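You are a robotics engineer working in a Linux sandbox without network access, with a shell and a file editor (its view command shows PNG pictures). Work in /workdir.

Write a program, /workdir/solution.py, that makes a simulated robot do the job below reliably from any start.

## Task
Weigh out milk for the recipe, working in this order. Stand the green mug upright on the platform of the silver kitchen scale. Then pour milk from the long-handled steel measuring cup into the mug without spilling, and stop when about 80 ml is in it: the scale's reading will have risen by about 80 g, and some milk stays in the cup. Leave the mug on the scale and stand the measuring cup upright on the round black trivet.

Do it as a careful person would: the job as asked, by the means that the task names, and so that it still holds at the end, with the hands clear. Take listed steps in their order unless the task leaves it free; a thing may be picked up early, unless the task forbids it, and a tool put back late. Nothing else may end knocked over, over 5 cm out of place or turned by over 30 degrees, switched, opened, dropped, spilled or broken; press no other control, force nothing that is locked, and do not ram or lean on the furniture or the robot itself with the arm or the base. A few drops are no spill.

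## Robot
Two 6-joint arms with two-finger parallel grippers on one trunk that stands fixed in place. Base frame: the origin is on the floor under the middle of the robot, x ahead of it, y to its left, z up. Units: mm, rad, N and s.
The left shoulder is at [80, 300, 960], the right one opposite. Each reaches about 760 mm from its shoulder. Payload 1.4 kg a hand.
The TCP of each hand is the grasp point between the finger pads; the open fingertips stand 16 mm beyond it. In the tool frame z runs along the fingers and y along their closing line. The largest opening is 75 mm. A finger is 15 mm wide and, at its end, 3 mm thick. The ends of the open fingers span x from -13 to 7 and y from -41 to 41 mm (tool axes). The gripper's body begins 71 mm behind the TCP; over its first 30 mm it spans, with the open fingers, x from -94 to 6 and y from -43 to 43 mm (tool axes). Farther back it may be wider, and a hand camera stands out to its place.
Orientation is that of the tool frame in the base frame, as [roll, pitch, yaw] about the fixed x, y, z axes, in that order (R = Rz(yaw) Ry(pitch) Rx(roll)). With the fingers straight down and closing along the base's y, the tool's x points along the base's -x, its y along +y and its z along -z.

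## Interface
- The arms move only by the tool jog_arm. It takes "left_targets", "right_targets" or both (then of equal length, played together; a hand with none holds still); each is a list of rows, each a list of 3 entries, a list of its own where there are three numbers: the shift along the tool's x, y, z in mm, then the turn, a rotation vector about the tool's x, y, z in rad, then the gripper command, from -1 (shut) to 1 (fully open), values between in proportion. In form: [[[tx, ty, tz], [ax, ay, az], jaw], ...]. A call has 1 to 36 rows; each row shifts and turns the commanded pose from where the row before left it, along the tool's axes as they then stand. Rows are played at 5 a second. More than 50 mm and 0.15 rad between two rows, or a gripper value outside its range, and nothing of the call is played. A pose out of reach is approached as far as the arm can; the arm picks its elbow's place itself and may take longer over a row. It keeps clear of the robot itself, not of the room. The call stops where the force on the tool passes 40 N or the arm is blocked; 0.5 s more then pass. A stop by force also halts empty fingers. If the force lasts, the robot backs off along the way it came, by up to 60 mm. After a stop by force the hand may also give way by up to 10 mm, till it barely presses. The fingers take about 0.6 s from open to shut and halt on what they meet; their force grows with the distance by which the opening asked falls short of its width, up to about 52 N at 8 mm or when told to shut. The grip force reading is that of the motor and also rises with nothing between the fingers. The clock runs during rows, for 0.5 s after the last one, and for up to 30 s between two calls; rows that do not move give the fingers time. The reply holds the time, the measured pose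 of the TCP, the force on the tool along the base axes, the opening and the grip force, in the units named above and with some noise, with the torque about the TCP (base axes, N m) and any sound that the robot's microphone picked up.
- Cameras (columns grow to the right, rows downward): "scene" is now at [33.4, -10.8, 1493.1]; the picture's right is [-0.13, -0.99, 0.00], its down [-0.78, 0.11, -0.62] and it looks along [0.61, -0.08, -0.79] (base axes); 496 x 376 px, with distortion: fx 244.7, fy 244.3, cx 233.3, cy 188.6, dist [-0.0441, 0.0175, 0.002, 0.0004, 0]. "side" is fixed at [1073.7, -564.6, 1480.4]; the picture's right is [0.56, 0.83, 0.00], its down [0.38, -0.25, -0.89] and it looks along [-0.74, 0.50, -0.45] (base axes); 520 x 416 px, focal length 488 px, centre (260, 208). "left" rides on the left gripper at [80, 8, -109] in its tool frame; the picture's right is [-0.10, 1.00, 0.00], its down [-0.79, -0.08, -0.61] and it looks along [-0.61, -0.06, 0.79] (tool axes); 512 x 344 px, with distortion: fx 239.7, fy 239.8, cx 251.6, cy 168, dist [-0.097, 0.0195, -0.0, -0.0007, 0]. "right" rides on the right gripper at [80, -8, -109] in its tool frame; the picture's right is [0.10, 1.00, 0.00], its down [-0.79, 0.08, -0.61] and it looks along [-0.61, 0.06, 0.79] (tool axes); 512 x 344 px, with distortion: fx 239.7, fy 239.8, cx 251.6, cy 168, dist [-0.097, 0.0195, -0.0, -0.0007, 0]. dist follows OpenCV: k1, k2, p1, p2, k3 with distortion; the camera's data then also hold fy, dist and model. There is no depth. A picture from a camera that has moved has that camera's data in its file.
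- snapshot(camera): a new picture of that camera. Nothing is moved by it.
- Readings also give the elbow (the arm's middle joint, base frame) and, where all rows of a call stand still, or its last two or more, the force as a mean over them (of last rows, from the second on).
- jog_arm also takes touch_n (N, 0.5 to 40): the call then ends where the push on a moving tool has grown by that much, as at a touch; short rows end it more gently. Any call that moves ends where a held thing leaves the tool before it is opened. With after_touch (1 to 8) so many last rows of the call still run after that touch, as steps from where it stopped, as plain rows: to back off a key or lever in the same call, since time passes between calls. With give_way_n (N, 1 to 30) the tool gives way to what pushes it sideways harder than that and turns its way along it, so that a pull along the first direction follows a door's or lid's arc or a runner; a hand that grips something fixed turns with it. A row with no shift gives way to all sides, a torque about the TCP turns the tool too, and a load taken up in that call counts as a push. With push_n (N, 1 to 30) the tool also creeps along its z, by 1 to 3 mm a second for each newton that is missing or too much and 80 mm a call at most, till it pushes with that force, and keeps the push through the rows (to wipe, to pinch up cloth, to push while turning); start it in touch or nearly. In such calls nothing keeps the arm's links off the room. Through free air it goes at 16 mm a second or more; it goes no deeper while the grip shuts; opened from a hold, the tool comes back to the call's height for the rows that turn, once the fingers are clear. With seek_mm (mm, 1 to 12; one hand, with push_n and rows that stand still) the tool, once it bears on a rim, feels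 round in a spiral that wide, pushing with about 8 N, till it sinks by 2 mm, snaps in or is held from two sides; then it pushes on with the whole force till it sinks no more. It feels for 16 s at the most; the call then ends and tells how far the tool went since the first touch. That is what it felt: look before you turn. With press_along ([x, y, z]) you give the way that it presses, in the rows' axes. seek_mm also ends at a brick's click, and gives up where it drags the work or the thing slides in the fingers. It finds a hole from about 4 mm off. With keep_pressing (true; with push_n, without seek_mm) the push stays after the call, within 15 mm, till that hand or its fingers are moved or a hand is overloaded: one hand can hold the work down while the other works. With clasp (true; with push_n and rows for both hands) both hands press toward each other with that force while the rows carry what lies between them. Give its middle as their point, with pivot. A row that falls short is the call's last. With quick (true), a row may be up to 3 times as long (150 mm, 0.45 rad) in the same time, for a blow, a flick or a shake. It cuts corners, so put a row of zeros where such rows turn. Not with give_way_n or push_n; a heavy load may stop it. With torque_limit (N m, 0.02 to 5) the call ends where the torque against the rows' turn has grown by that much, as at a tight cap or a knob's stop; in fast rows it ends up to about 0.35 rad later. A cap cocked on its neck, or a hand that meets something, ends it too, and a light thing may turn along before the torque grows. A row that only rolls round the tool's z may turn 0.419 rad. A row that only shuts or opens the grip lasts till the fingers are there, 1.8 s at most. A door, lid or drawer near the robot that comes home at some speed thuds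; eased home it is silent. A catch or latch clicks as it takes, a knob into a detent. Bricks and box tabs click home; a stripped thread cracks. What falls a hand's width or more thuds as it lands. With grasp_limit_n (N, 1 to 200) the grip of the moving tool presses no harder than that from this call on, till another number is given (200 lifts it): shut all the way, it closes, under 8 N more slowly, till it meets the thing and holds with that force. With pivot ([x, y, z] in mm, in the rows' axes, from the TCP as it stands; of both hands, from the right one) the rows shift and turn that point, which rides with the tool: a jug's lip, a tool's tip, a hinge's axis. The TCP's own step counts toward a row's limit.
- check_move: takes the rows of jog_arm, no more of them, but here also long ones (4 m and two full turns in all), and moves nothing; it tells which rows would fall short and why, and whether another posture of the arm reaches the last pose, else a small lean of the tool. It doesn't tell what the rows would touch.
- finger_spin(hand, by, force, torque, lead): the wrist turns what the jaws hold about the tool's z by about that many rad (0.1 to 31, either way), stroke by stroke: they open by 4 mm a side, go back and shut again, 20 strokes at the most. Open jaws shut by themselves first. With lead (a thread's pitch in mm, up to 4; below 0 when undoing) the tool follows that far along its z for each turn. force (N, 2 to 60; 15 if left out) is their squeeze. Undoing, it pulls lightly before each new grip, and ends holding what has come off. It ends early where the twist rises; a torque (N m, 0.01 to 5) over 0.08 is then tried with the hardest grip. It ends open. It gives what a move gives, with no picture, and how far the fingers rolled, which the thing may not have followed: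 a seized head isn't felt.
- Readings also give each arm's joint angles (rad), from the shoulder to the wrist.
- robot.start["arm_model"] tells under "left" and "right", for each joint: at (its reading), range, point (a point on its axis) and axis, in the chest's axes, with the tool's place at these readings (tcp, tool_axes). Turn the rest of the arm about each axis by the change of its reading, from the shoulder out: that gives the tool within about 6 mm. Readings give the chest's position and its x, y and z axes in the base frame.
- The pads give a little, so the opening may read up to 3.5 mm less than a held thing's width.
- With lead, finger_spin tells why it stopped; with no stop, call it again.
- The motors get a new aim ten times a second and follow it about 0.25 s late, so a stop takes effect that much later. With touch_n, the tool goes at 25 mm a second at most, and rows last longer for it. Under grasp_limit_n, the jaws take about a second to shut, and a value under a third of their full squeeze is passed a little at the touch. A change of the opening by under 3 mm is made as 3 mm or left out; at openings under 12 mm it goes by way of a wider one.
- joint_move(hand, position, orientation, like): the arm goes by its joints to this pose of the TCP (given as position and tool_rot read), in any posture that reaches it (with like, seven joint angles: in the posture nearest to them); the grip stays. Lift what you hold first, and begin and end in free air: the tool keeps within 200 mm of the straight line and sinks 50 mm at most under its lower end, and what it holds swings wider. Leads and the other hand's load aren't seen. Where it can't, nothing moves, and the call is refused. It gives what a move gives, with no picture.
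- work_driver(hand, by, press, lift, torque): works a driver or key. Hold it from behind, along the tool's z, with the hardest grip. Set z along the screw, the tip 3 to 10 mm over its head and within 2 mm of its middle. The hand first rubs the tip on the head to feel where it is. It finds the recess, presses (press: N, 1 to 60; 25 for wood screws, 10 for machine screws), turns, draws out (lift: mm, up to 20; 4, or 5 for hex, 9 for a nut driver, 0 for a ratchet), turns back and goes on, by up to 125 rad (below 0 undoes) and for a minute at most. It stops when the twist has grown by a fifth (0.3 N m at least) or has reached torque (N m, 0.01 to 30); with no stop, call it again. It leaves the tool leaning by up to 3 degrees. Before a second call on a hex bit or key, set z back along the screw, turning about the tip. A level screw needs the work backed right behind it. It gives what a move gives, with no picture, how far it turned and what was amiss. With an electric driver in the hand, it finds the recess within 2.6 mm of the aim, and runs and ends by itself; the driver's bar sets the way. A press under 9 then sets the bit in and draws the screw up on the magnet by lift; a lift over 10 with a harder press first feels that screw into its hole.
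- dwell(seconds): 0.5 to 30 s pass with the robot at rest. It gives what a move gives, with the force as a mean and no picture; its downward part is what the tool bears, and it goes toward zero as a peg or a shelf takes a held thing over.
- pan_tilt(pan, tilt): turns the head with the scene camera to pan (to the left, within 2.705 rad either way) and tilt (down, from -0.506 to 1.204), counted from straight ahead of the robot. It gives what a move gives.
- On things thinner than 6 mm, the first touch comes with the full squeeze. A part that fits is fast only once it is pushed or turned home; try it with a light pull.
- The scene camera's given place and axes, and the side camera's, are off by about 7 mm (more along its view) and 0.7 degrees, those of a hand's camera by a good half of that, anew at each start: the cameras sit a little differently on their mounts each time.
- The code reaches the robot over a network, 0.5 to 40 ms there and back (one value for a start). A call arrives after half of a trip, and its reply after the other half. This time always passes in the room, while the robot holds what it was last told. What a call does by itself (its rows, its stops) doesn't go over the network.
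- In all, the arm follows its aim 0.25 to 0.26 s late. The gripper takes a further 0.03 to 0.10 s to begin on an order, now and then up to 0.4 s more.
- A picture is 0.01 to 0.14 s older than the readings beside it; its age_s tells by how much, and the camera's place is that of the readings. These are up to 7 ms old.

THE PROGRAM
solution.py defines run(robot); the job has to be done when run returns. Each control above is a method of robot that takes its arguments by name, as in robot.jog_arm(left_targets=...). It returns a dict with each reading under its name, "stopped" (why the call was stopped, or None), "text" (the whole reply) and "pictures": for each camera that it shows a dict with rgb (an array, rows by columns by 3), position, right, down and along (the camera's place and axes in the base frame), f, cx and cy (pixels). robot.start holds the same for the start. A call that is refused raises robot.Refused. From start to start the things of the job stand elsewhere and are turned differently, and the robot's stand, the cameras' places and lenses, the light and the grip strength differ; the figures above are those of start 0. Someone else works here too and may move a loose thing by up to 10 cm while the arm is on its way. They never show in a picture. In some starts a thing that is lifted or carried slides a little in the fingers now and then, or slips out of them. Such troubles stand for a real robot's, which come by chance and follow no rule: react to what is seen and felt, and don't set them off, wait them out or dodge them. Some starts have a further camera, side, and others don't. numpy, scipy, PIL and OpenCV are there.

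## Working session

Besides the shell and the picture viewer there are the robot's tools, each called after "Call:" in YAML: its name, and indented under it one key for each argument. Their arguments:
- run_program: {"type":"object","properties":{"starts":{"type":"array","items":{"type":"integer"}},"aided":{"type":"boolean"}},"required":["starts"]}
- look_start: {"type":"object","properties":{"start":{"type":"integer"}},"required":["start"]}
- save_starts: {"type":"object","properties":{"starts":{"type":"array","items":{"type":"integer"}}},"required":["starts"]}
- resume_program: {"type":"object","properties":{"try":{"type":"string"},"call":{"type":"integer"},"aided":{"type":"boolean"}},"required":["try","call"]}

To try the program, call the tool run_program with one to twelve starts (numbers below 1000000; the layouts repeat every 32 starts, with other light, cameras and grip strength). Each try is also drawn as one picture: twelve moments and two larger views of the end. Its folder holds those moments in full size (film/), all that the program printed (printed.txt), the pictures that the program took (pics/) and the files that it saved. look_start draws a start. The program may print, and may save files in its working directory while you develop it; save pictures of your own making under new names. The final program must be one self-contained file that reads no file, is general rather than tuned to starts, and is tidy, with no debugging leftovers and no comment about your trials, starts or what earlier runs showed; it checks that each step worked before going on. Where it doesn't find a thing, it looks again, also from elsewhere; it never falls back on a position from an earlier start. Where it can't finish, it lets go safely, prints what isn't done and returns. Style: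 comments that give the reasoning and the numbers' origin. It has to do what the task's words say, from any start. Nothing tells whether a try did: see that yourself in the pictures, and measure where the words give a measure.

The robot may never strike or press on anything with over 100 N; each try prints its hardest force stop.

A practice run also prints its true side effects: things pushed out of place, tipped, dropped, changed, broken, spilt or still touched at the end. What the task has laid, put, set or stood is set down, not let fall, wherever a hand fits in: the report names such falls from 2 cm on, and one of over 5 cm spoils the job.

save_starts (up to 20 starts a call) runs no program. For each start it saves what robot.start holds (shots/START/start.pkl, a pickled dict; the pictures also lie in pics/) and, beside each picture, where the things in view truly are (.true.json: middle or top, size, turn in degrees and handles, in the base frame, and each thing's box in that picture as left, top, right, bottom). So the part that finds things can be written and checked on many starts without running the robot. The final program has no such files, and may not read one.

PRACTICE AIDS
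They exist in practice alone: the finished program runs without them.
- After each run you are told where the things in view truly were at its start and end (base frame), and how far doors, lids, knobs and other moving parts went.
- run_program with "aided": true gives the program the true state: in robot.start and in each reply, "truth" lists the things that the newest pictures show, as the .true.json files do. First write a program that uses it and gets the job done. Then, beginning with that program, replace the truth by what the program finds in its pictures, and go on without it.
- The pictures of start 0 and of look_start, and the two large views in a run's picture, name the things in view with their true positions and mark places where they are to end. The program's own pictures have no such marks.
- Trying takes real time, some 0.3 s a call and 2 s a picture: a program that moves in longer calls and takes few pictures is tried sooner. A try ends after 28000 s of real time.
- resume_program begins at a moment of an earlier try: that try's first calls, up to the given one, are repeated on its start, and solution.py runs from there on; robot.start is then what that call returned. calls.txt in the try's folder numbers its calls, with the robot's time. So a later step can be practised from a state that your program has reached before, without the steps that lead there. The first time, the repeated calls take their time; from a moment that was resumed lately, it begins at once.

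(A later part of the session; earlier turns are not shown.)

View /workdir/dev/a.png

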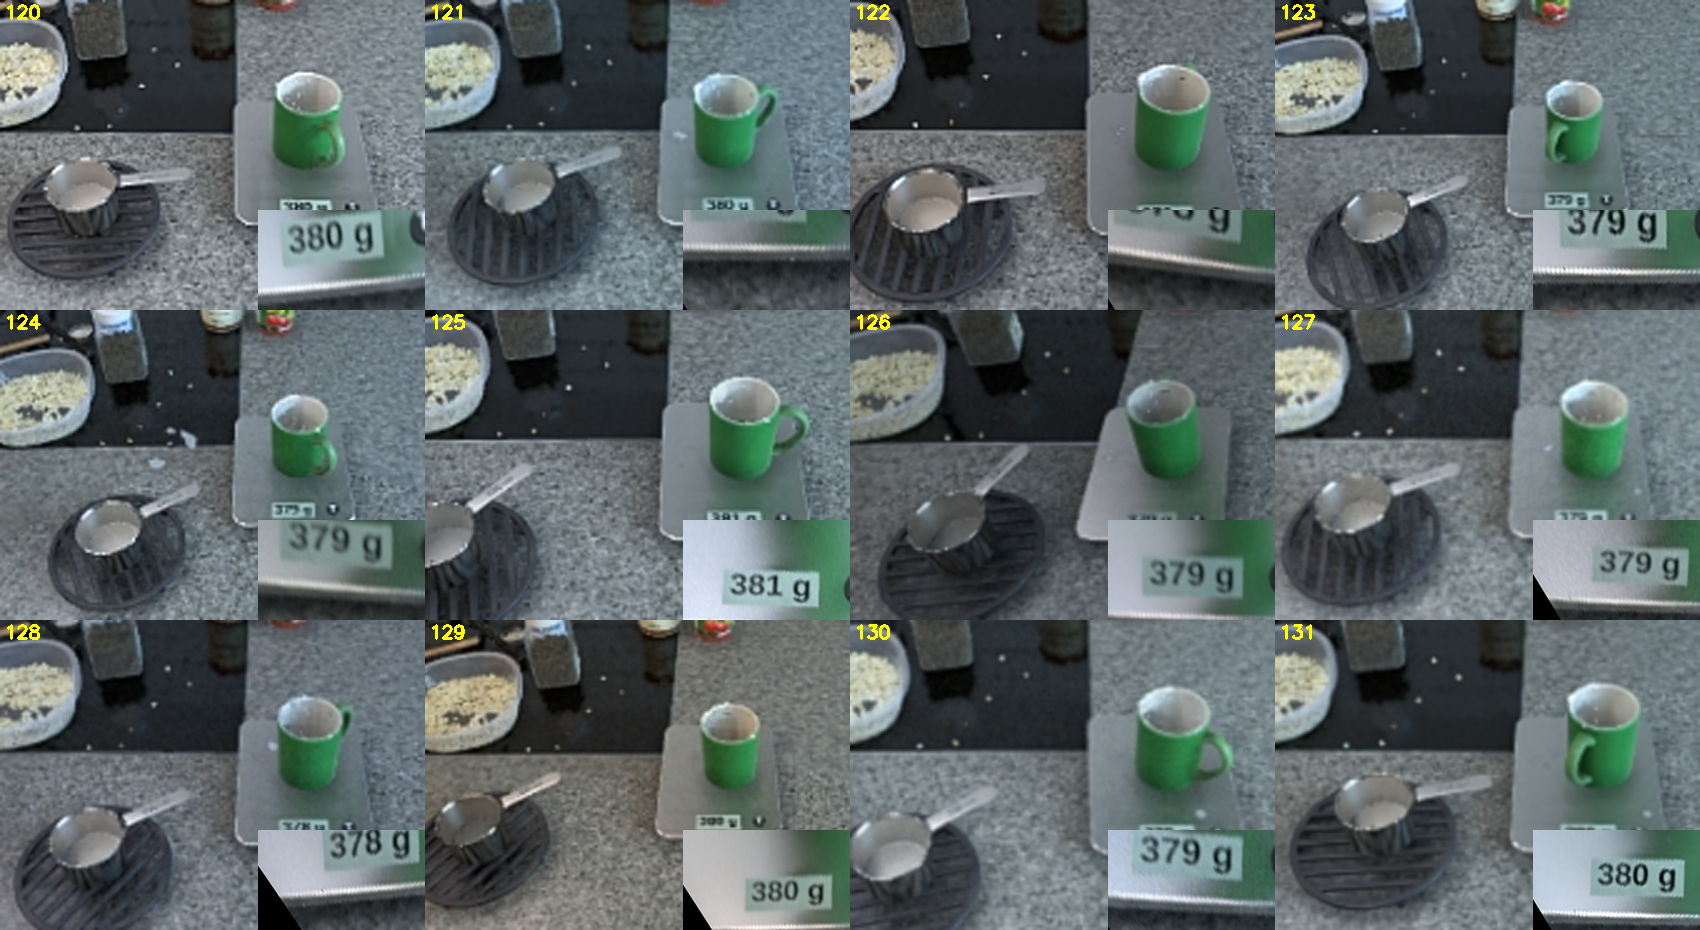

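Call:
run_program:
  starts: [132,133,134,135,136,137,138,139,140,141,142,143]
  aided: false

```text
start 132: the program ran to its end; ended at 263 s after 147 calls; force stops 0; side effects: none; picture: runs/052_start132/film.png
truly, at the start (base frame, mm): mug middle [503.0, -361.0, 947.0], turned 34.0 degrees; kitchen scale pan top [588.0, -100.0, 918.0], turned -90.0 degrees; measuring cup middle [659.0, 23.0, 926.0], turned -90.0 degrees; trivet top [429.0, 214.0, 918.0], turned -167.0 degrees; trivet middle [429.0, 214.0, 909.0], turned -167.0 degrees; kitchen scale tare button middle [484.0, -155.0, 919.0], slid to -0.0 (shut 0.0, open 2.0); crumb tub middle [722.0, 325.0, 926.0], turned -73.0 degrees
truly, at the end (base frame, mm): mug middle [599.0, -113.0, 965.0], turned 3.0 degrees; kitchen scale pan top [588.0, -100.0, 918.0], turned -90.0 degrees; measuring cup middle [457.0, 165.0, 944.0], turned -59.0 degrees; trivet top [429.0, 214.0, 918.0], turned -167.0 degrees; trivet middle [429.0, 214.0, 909.0], turned -167.0 degrees; kitchen scale tare button middle [484.0, -155.0, 919.0], slid to -0.0 (shut 0.0, open 2.0)
truly, parts that move: kitchen scale tare button slides from 0 (shut) to 2 (open) mm: -0 at the start, -0 to -0 on the way, -0 at the end; top right drawer unit drawer slides from 0 (shut) to 475 (open) mm: 0 at the start, 0 to 0 on the way, 0 at the end; second right drawer unit drawer slides from 0 (shut) to 475 (open) mm: 0 at the start, 0 to 0 on the way, 0 at the end
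The scale's reading rose by 79 g; 80 g were asked.

start 133: the program ran to its end; ended at 251 s after 138 calls; force stops 0; side effects: none; picture: runs/052_start133/film.png
truly, at the start (base frame, mm): mug middle [481.0, -274.0, 947.0], turned 118.0 degrees; kitchen scale pan top [588.0, -100.0, 918.0], turned -90.0 degrees; measuring cup middle [659.0, 23.0, 926.0], turned -90.0 degrees; trivet top [423.0, 159.0, 918.0], turned -39.0 degrees; trivet middle [423.0, 159.0, 909.0], turned -39.0 degrees; kitchen scale tare button middle [484.0, -155.0, 919.0], slid to -0.0 (shut 0.0, open 2.0); crumb tub middle [722.0, 325.0, 926.0], turned -73.0 degrees; mayonnaise-coated cauliflower slice middle [685.0, 511.0, 908.0], turned -84.0 degrees
truly, at the end (base frame, mm): mug middle [564.0, -110.0, 965.0], turned 168.0 degrees; kitchen scale pan top [588.0, -100.0, 918.0], turned -90.0 degrees; measuring cup middle [456.0, 117.0, 944.0], turned -58.0 degrees; trivet top [423.0, 159.0, 918.0], turned -39.0 degrees; trivet middle [423.0, 159.0, 909.0], turned -39.0 degrees; kitchen scale tare button middle [484.0, -155.0, 919.0], slid to -0.0 (shut 0.0, open 2.0)
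truly, parts that move: kitchen scale tare button slides from 0 (shut) to 2 (open) mm: -0 at the start, -0 to -0 on the way, -0 at the end; top right drawer unit drawer slides from 0 (shut) to 475 (open) mm: 0 at the start, 0 to 0 on the way, 0 at the end; second right drawer unit drawer slides from 0 (shut) to 475 (open) mm: 0 at the start, 0 to 0 on the way, 0 at the end
The scale's reading rose by 80 g; 80 g were asked.

start 134: the program ran to its end; ended at 259 s after 137 calls; force stops 0; side effects: none; picture: runs/052_start134/film.png
truly, at the start (base frame, mm): mug middle [473.0, -280.0, 947.0], turned 98.0 degrees; kitchen scale pan top [638.0, -100.0, 918.0], turned -90.0 degrees; measuring cup middle [709.0, 23.0, 926.0], turned -90.0 degrees; trivet top [480.0, 167.0, 918.0], turned -83.0 degrees; trivet middle [480.0, 167.0, 909.0], turned -83.0 degrees; kitchen scale tare button middle [534.0, -155.0, 919.0], slid to -0.0 (shut 0.0, open 2.0); top right drawer unit drawer middle [609.0, -250.0, 781.0], slid to 0.0 (shut 0.0, open 475.0); kitchen scale middle [620.0, -100.0, 909.0], turned -90.0 degrees; second right drawer unit drawer middle [609.0, -250.0, 637.0], slid to 0.0 (shut 0.0, open 475.0); right base cupboard door middle [409.0, 151.0, 511.0], turned to 0.0 degrees (shut 0.0, open 108.0)
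truly, at the end (base frame, mm): mug middle [605.0, -107.0, 965.0], turned 162.0 degrees; kitchen scale pan top [638.0, -100.0, 918.0], turned -90.0 degrees; measuring cup middle [497.0, 118.0, 944.0], turned -77.0 degrees; trivet top [480.0, 167.0, 918.0], turned -83.0 degrees; trivet middle [480.0, 167.0, 909.0], turned -83.0 degrees; kitchen scale tare button middle [534.0, -155.0, 919.0], slid to -0.0 (shut 0.0, open 2.0)
truly, parts that move: kitchen scale tare button slides from 0 (shut) to 2 (open) mm: -0 at the start, -0 to -0 on the way, -0 at the end; top right drawer unit drawer slides from 0 (shut) to 475 (open) mm: 0 at the start, 0 to 0 on the way, 0 at the end; second right drawer unit drawer slides from 0 (shut) to 475 (open) mm: 0 at the start, 0 to 0 on the way, 0 at the end; right base cupboard door turns from 0 (shut) to 108 (open) degrees: 0 at the start, 0 to 0 on the way, 0 at the end
The scale's reading rose by 81 g; 80 g were asked.

start 135: the program ran to its end; ended at 258 s after 140 calls; force stops 0; side effects: none; picture: runs/052_start135/film.png
truly, at the start (base frame, mm): mug middle [565.0, -266.0, 947.0], turned 16.0 degrees; kitchen scale pan top [588.0, -50.0, 918.0], turned -90.0 degrees; measuring cup middle [659.0, 73.0, 926.0], turned -90.0 degrees; trivet top [436.0, 242.0, 918.0], turned 163.0 degrees; trivet middle [436.0, 242.0, 909.0], turned 163.0 degrees; crumb tub middle [722.0, 375.0, 926.0], turned -73.0 degrees
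truly, at the end (base frame, mm): mug middle [602.0, -63.0, 965.0], turned -6.0 degrees; kitchen scale pan top [588.0, -50.0, 918.0], turned -90.0 degrees; measuring cup middle [465.0, 207.0, 944.0], turned -41.0 degrees; trivet top [436.0, 242.0, 918.0], turned 163.0 degrees; trivet middle [436.0, 242.0, 909.0], turned 163.0 degrees; kitchen scale tare button middle [484.0, -105.0, 919.0], slid to -0.0 (shut 0.0, open 2.0)
truly, parts that move: kitchen scale tare button slides from 0 (shut) to 2 (open) mm: -0 at the start, -0 to -0 on the way, -0 at the end; top right drawer unit drawer slides from 0 (shut) to 475 (open) mm: 0 at the start, 0 to 0 on the way, 0 at the end; second right drawer unit drawer slides from 0 (shut) to 475 (open) mm: 0 at the start, 0 to 0 on the way, 0 at the end
The scale's reading rose by 81 g; 80 g were asked.

start 136: the program ran to its end; ended at 264 s after 142 calls; force stops 0; side effects: none; picture: runs/052_start136/film.png
truly, at the start (base frame, mm): mug middle [499.0, -300.0, 947.0], turned 95.0 degrees; kitchen scale pan top [588.0, -50.0, 918.0], turned -90.0 degrees; measuring cup middle [659.0, 73.0, 926.0], turned -90.0 degrees; trivet top [416.0, 146.0, 918.0], turned -175.0 degrees; trivet middle [416.0, 146.0, 909.0], turned -175.0 degrees; crumb tub middle [722.0, 375.0, 926.0], turned -73.0 degrees; kitchen scale tare button middle [484.0, -105.0, 919.0], slid to -0.0 (shut 0.0, open 2.0)
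truly, at the end (base frame, mm): mug middle [572.0, -51.0, 965.0], turned 149.0 degrees; kitchen scale pan top [588.0, -50.0, 918.0], turned -90.0 degrees; measuring cup middle [442.0, 105.0, 944.0], turned -64.0 degrees; trivet top [416.0, 146.0, 918.0], turned -175.0 degrees; trivet middle [416.0, 146.0, 909.0], turned -175.0 degrees; kitchen scale tare button middle [484.0, -105.0, 919.0], slid to -0.0 (shut 0.0, open 2.0)
truly, parts that move: kitchen scale tare button slides from 0 (shut) to 2 (open) mm: -0 at the start, -0 to -0 on the way, -0 at the end; top right drawer unit drawer slides from 0 (shut) to 475 (open) mm: 0 at the start, 0 to 0 on the way, 0 at the end; second right drawer unit drawer slides from 0 (shut) to 475 (open) mm: 0 at the start, 0 to 0 on the way, 0 at the end
The scale's reading rose by 79 g; 80 g were asked.

start 137: the program ran to its end; ended at 250 s after 135 calls; force stops 0; side effects: none; picture: runs/052_start137/film.png
truly, at the start (base frame, mm): mug middle [386.0, -253.0, 947.0], turned 177.0 degrees; kitchen scale pan top [588.0, -50.0, 918.0], turned -90.0 degrees; measuring cup middle [659.0, 73.0, 926.0], turned -90.0 degrees; trivet top [448.0, 181.0, 918.0], turned -158.0 degrees; trivet middle [448.0, 181.0, 909.0], turned -158.0 degrees; crumb tub middle [722.0, 375.0, 926.0], turned -73.0 degrees; kitchen scale tare button middle [484.0, -105.0, 919.0], slid to -0.0 (shut 0.0, open 2.0)
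truly, at the end (base frame, mm): mug middle [568.0, -64.0, 965.0], turned -169.0 degrees; kitchen scale pan top [588.0, -50.0, 918.0], turned -90.0 degrees; measuring cup middle [475.0, 145.0, 944.0], turned -60.0 degrees; trivet top [448.0, 181.0, 918.0], turned -158.0 degrees; trivet middle [448.0, 181.0, 909.0], turned -158.0 degrees; kitchen scale tare button middle [484.0, -105.0, 919.0], slid to -0.0 (shut 0.0, open 2.0)
truly, parts that move: kitchen scale tare button slides from 0 (shut) to 2 (open) mm: -0 at the start, -0 to -0 on the way, -0 at the end; top right drawer unit drawer slides from 0 (shut) to 475 (open) mm: 0 at the start, 0 to 0 on the way, 0 at the end; second right drawer unit drawer slides from 0 (shut) to 475 (open) mm: 0 at the start, 0 to 0 on the way, 0 at the end
The scale's reading rose by 79 g; 80 g were asked.

start 138: the program ran to its end; ended at 350 s after 304 calls; force stops 0; side effects: none; picture: runs/052_start138/film.png
truly, at the start (base frame, mm): mug middle [550.0, -336.0, 947.0], turned 9.0 degrees; kitchen scale pan top [638.0, -100.0, 918.0], turned -90.0 degrees; measuring cup middle [709.0, 23.0, 926.0], turned -90.0 degrees; trivet top [470.0, 192.0, 918.0], turned -46.0 degrees; trivet middle [470.0, 192.0, 909.0], turned -46.0 degrees; kitchen scale tare button middle [534.0, -155.0, 919.0], slid to -0.0 (shut 0.0, open 2.0); top right drawer unit drawer middle [609.0, -250.0, 781.0], slid to 0.0 (shut 0.0, open 475.0); kitchen scale middle [620.0, -100.0, 909.0], turned -90.0 degrees; second right drawer unit drawer middle [609.0, -250.0, 637.0], slid to 0.0 (shut 0.0, open 475.0); right base cupboard door middle [409.0, 151.0, 511.0], turned to 0.0 degrees (shut 0.0, open 108.0)
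truly, at the end (base frame, mm): mug middle [650.0, -111.0, 965.0], turned 8.0 degrees; kitchen scale pan top [638.0, -100.0, 918.0], turned -90.0 degrees; measuring cup middle [509.0, 156.0, 944.0], turned -56.0 degrees; trivet top [470.0, 192.0, 918.0], turned -46.0 degrees; trivet middle [470.0, 192.0, 909.0], turned -46.0 degrees; kitchen scale tare button middle [534.0, -155.0, 919.0], slid to -0.0 (shut 0.0, open 2.0)
truly, parts that move: kitchen scale tare button slides from 0 (shut) to 2 (open) mm: -0 at the start, -0 to -0 on the way, -0 at the end; top right drawer unit drawer slides from 0 (shut) to 475 (open) mm: 0 at the start, 0 to 0 on the way, 0 at the end; second right drawer unit drawer slides from 0 (shut) to 475 (open) mm: 0 at the start, 0 to 0 on the way, 0 at the end; right base cupboard door turns from 0 (shut) to 108 (open) degrees: 0 at the start, 0 to 0 on the way, 0 at the end
The scale's reading rose by 83 g; 80 g were asked.

start 139: the program ran to its end; ended at 258 s after 144 calls; force stops 0; side effects: none; picture: runs/052_start139/film.png
truly, at the start (base frame, mm): mug middle [492.0, -288.0, 947.0], turned -40.0 degrees; kitchen scale pan top [638.0, -100.0, 918.0], turned -90.0 degrees; measuring cup middle [709.0, 23.0, 926.0], turned -90.0 degrees; trivet top [500.0, 121.0, 918.0], turned -171.0 degrees; trivet middle [500.0, 121.0, 909.0], turned -171.0 degrees; kitchen scale tare button middle [534.0, -155.0, 919.0], slid to -0.0 (shut 0.0, open 2.0); top right drawer unit drawer middle [609.0, -250.0, 781.0], slid to 0.0 (shut 0.0, open 475.0); kitchen scale middle [620.0, -100.0, 909.0], turned -90.0 degrees; second right drawer unit drawer middle [609.0, -250.0, 637.0], slid to 0.0 (shut 0.0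, open 475.0); right base cupboard door middle [409.0, 151.0, 511.0], turned to 0.0 degrees (shut 0.0, open 108.0)
truly, at the end (base frame, mm): mug middle [646.0, -115.0, 965.0], turned -23.0 degrees; kitchen scale pan top [638.0, -100.0, 918.0], turned -90.0 degrees; measuring cup middle [504.0, 75.0, 944.0], turned -89.0 degrees; trivet top [500.0, 121.0, 918.0], turned -171.0 degrees; kitchen scale tare button middle [534.0, -155.0, 919.0], slid to -0.0 (shut 0.0, open 2.0); trivet middle [500.0, 121.0, 909.0], turned -171.0 degrees
truly, parts that move: kitchen scale tare button slides from 0 (shut) to 2 (open) mm: -0 at the start, -0 to -0 on the way, -0 at the end; top right drawer unit drawer slides from 0 (shut) to 475 (open) mm: 0 at the start, 0 to 0 on the way, 0 at the end; second right drawer unit drawer slides from 0 (shut) to 475 (open) mm: 0 at the start, 0 to 0 on the way, 0 at the end; right base cupboard door turns from 0 (shut) to 108 (open) degrees: 0 at the start, 0 to 0 on the way, 0 at the end
The scale's reading rose by 79 g; 80 g were asked.

start 140: the program ran to its end; ended at 284 s after 159 calls; force stops 0; side effects: none; picture: runs/052_start140/film.png
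truly, at the start (base frame, mm): mug middle [578.0, -277.0, 947.0], turned -81.0 degrees; kitchen scale pan top [638.0, -100.0, 918.0], turned -90.0 degrees; measuring cup middle [709.0, 23.0, 926.0], turned -90.0 degrees; trivet top [496.0, 103.0, 918.0], turned 90.0 degrees; trivet middle [496.0, 103.0, 909.0], turned 90.0 degrees; top right drawer unit drawer middle [609.0, -250.0, 781.0], slid to 0.0 (shut 0.0, open 475.0); kitchen scale middle [620.0, -100.0, 909.0], turned -90.0 degrees; second right drawer unit drawer middle [609.0, -250.0, 637.0], slid to 0.0 (shut 0.0, open 475.0); right base cupboard door middle [409.0, 151.0, 511.0], turned to 0.0 degrees (shut 0.0, open 108.0)
truly, at the end (base frame, mm): mug middle [641.0, -129.0, 965.0], turned -52.0 degrees; kitchen scale pan top [638.0, -100.0, 918.0], turned -90.0 degrees; measuring cup middle [498.0, 61.0, 944.0], turned -90.0 degrees; trivet top [496.0, 103.0, 918.0], turned 90.0 degrees; kitchen scale tare button middle [534.0, -155.0, 919.0], slid to -0.0 (shut 0.0, open 2.0)
truly, parts that move: top right drawer unit drawer slides from 0 (shut) to 475 (open) mm: 0 at the start, 0 to 0 on the way, 0 at the end; second right drawer unit drawer slides from 0 (shut) to 475 (open) mm: 0 at the start, 0 to 0 on the way, 0 at the end; right base cupboard door turns from 0 (shut) to 108 (open) degrees: 0 at the start, 0 to 0 on the way, 0 at the end; kitchen scale tare button slides from 0 (shut) to 2 (open) mm: -0 at the start, -0 to -0 on the way, -0 at the end
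Letting go and looking again: the mug is not where it was.
The scale's reading rose by 81 g; 80 g were asked.

start 141: the program ran to its end; ended at 254 s after 137 calls; force stops 0; side effects: none; picture: runs/052_start141/film.png
truly, at the start (base frame, mm): mug middle [522.0, -343.0, 947.0], turned 105.0 degrees; kitchen scale pan top [588.0, -50.0, 918.0], turned -90.0 degrees; measuring cup middle [659.0, 73.0, 926.0], turned -90.0 degrees; trivet top [424.0, 200.0, 918.0], turned -9.0 degrees; trivet middle [424.0, 200.0, 909.0], turned -9.0 degrees
truly, at the end (base frame, mm): mug middle [566.0, -55.0, 965.0], turned 151.0 degrees; kitchen scale pan top [588.0, -50.0, 918.0], turned -90.0 degrees; measuring cup middle [451.0, 165.0, 944.0], turned -58.0 degrees; trivet top [424.0, 200.0, 918.0], turned -9.0 degrees; trivet middle [424.0, 200.0, 909.0], turned -9.0 degrees; kitchen scale tare button middle [484.0, -105.0, 919.0], slid to -0.0 (shut 0.0, open 2.0)
truly, parts that move: kitchen scale tare button slides from 0 (shut) to 2 (open) mm: -0 at the start, -0 to -0 on the way, -0 at the end; top right drawer unit drawer slides from 0 (shut) to 475 (open) mm: 0 at the start, 0 to 0 on the way, 0 at the end; second right drawer unit drawer slides from 0 (shut) to 475 (open) mm: 0 at the start, 0 to 0 on the way, 0 at the end
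The scale's reading rose by 81 g; 80 g were asked.

start 142: the program ran to its end; ended at 268 s after 140 calls; force stops 0; side effects: none; picture: runs/052_start142/film.png
truly, at the start (base frame, mm): mug middle [466.0, -226.0, 947.0], turned 79.0 degrees; kitchen scale pan top [638.0, -50.0, 918.0], turned -90.0 degrees; measuring cup middle [709.0, 73.0, 926.0], turned -90.0 degrees; trivet top [496.0, 227.0, 918.0], turned 175.0 degrees; trivet middle [496.0, 227.0, 909.0], turned 175.0 degrees; kitchen scale tare button middle [534.0, -105.0, 919.0], slid to -0.0 (shut 0.0, open 2.0); top right drawer unit drawer middle [609.0, -200.0, 781.0], slid to 0.0 (shut 0.0, open 475.0); kitchen scale middle [620.0, -50.0, 909.0], turned -90.0 degrees; second right drawer unit drawer middle [609.0, -200.0, 637.0], slid to 0.0 (shut 0.0, open 475.0); right base cupboard door middle [409.0, 201.0, 511.0], turned to 0.0 degrees (shut 0.0, open 108.0)
truly, at the end (base frame, mm): mug middle [617.0, -50.0, 965.0], turned 152.0 degrees; kitchen scale pan top [638.0, -50.0, 918.0], turned -90.0 degrees; measuring cup middle [510.0, 182.0, 944.0], turned -75.0 degrees; trivet top [496.0, 227.0, 918.0], turned 175.0 degrees; trivet middle [496.0, 227.0, 909.0], turned 175.0 degrees
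truly, parts that move: kitchen scale tare button slides from 0 (shut) to 2 (open) mm: -0 at the start, -0 to -0 on the way, -0 at the end; top right drawer unit drawer slides from 0 (shut) to 475 (open) mm: 0 at the start, 0 to 0 on the way, 0 at the end; second right drawer unit drawer slides from 0 (shut) to 475 (open) mm: 0 at the start, 0 to 0 on the way, 0 at the end; right base cupboard door turns from 0 (shut) to 108 (open) degrees: 0 at the start, 0 to 0 on the way, 0 at the end
The scale's reading rose by 78 g; 80 g were asked.

start 143: the program ran to its end; ended at 265 s after 144 calls; force stops 0; side effects: none; picture: runs/052_start143/film.png
truly, at the start (base frame, mm): mug middle [569.0, -312.0, 947.0], turned 140.0 degrees; kitchen scale pan top [638.0, -100.0, 918.0], turned -90.0 degrees; measuring cup middle [709.0, 23.0, 926.0], turned -90.0 degrees; trivet top [469.0, 215.0, 918.0], turned -123.0 degrees; trivet middle [469.0, 215.0, 909.0], turned -123.0 degrees; kitchen scale tare button middle [534.0, -155.0, 919.0], slid to -0.0 (shut 0.0, open 2.0); top right drawer unit drawer middle [609.0, -250.0, 781.0], slid to 0.0 (shut 0.0, open 475.0); kitchen scale middle [620.0, -100.0, 909.0], turned -90.0 degrees; second right drawer unit drawer middle [609.0, -250.0, 637.0], slid to 0.0 (shut 0.0, open 475.0); right base cupboard door middle [409.0, 151.0, 511.0], turned to 0.0 degrees (shut 0.0, open 108.0)
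truly, at the end (base frame, mm): mug middle [619.0, -105.0, 965.0], turned 140.0 degrees; kitchen scale pan top [638.0, -100.0, 918.0], turned -90.0 degrees; measuring cup middle [486.0, 171.0, 944.0], turned -47.0 degrees; trivet top [469.0, 215.0, 918.0], turned -123.0 degrees; trivet middle [469.0, 215.0, 909.0], turned -123.0 degrees; kitchen scale tare button middle [534.0, -155.0, 919.0], slid to -0.0 (shut 0.0, open 2.0)
truly, parts that move: kitchen scale tare button slides from 0 (shut) to 2 (open) mm: -0 at the start, -0 to -0 on the way, -0 at the end; top right drawer unit drawer slides from 0 (shut) to 475 (open) mm: 0 at the start, 0 to 0 on the way, 0 at the end; second right drawer unit drawer slides from 0 (shut) to 475 (open) mm: 0 at the start, 0 to 0 on the way, 0 at the end; right base cupboard door turns from 0 (shut) to 108 (open) degrees: 0 at the start, 0 to 0 on the way, 0 at the end
The scale's reading rose by 81 g; 80 g were asked.
```

```bash
cd /workdir && python3 dev/ends.py 052; cmp solution.py dev/final_nodev_1.py && cmp solution.py runs/052_start138/solution.py && echo same; awk '{print $0}' runs/052_start138/calls.txt | cut -c1-60 | awk 'NR%1==0' | awk '{k=$0; gsub(/[0-9.]+/,"",k); if(k!=p){print $0}; p=k}' | sed -n 45,110p
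```

```text
same
127 188.2 s joint_move
132 191.2 s snapshot
133 192.1 s joint_move
138 195.0 s snapshot
139 195.9 s joint_move
144 198.9 s snapshot
145 199.8 s joint_move
150 202.7 s snapshot
151 203.6 s joint_move
156 206.6 s snapshot
157 207.5 s joint_move
162 210.4 s snapshot
163 211.3 s joint_move
168 214.3 s snapshot
169 215.2 s joint_move
174 218.1 s snapshot
175 219.0 s joint_move
180 221.9 s snapshot
181 222.8 s joint_move
186 225.8 s snapshot
187 227.5 s jog_arm
188 227.5 s snapshot
189 228.4 s joint_move
194 231.3 s snapshot
195 233.0 s jog_arm
196 233.0 s snapshot
197 233.9 s joint_move
202 236.8 s snapshot
203 238.1 s jog_arm
204 238.1 s snapshot
205 239.0 s joint_move
208 240.5 s snapshot
209 241.3 s joint_move
212 242.8 s snapshot
213 243.7 s joint_move
216 245.1 s snapshot
217 249.1 s jog_arm
218 249.8 s joint_move
219 252.3 s dwell
220 252.4 s snapshot
221 253.1 s joint_move
271 290.7 s jog_arm
277 312.0 s snapshot
278 317.8 s jog_arm
279 318.6 s joint_move
295 330.8 s jog_arm
303 350.1 s pan_tilt
304 350.2 s snapshot
```

View /workdir/dev/a.png

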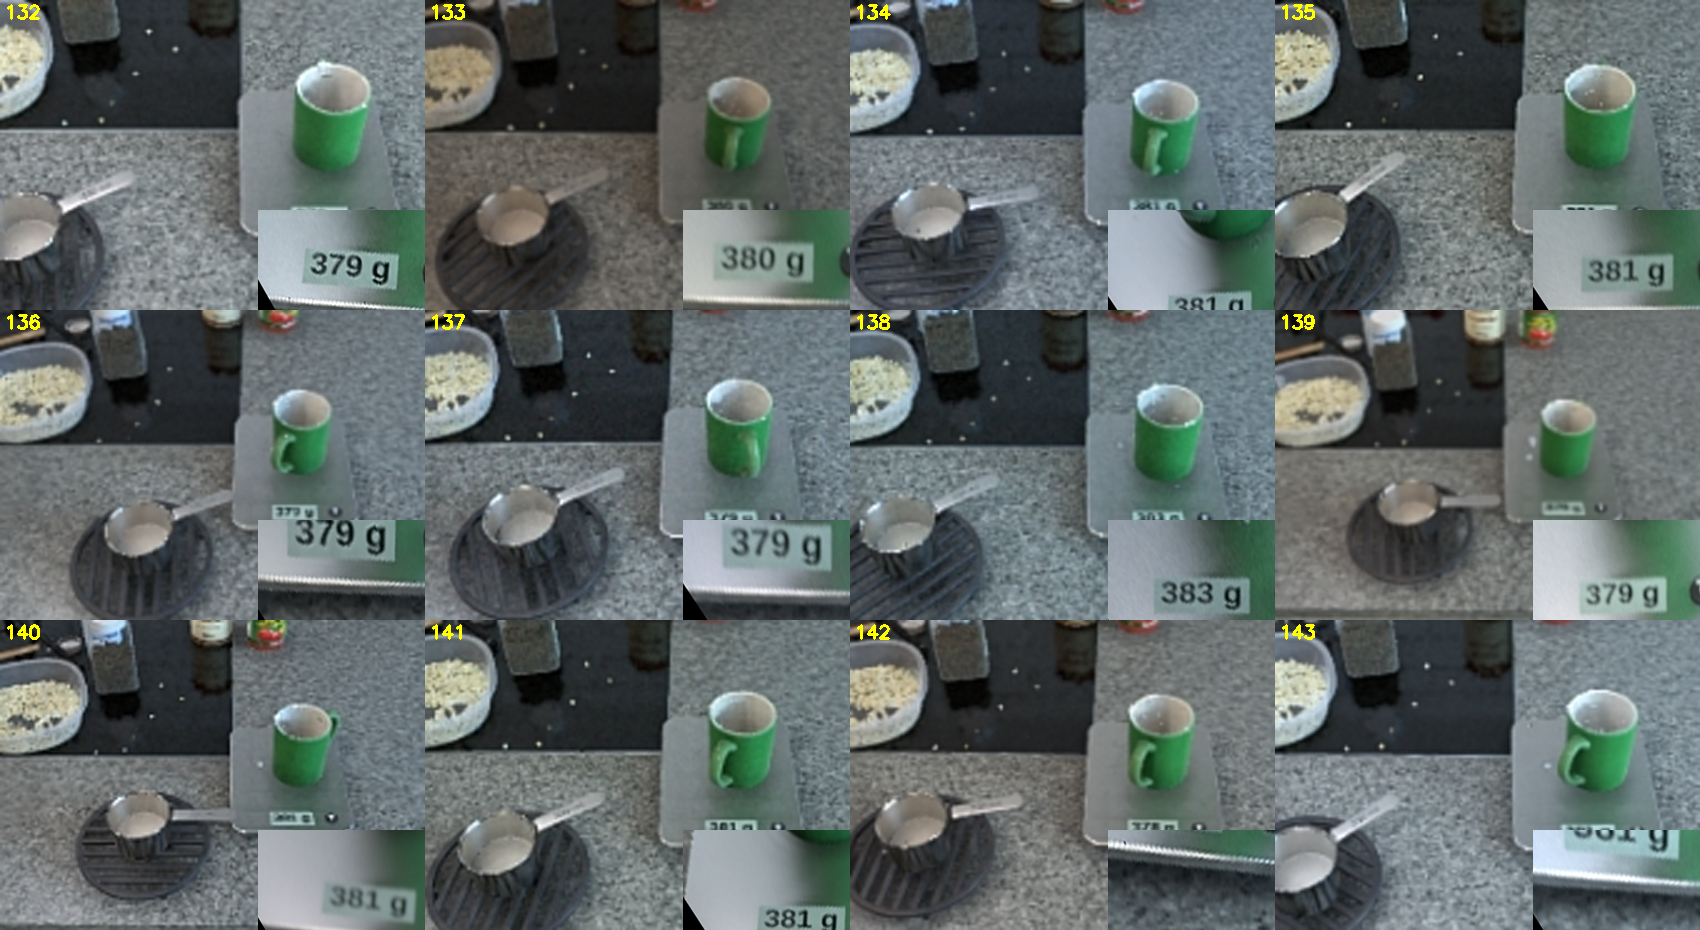

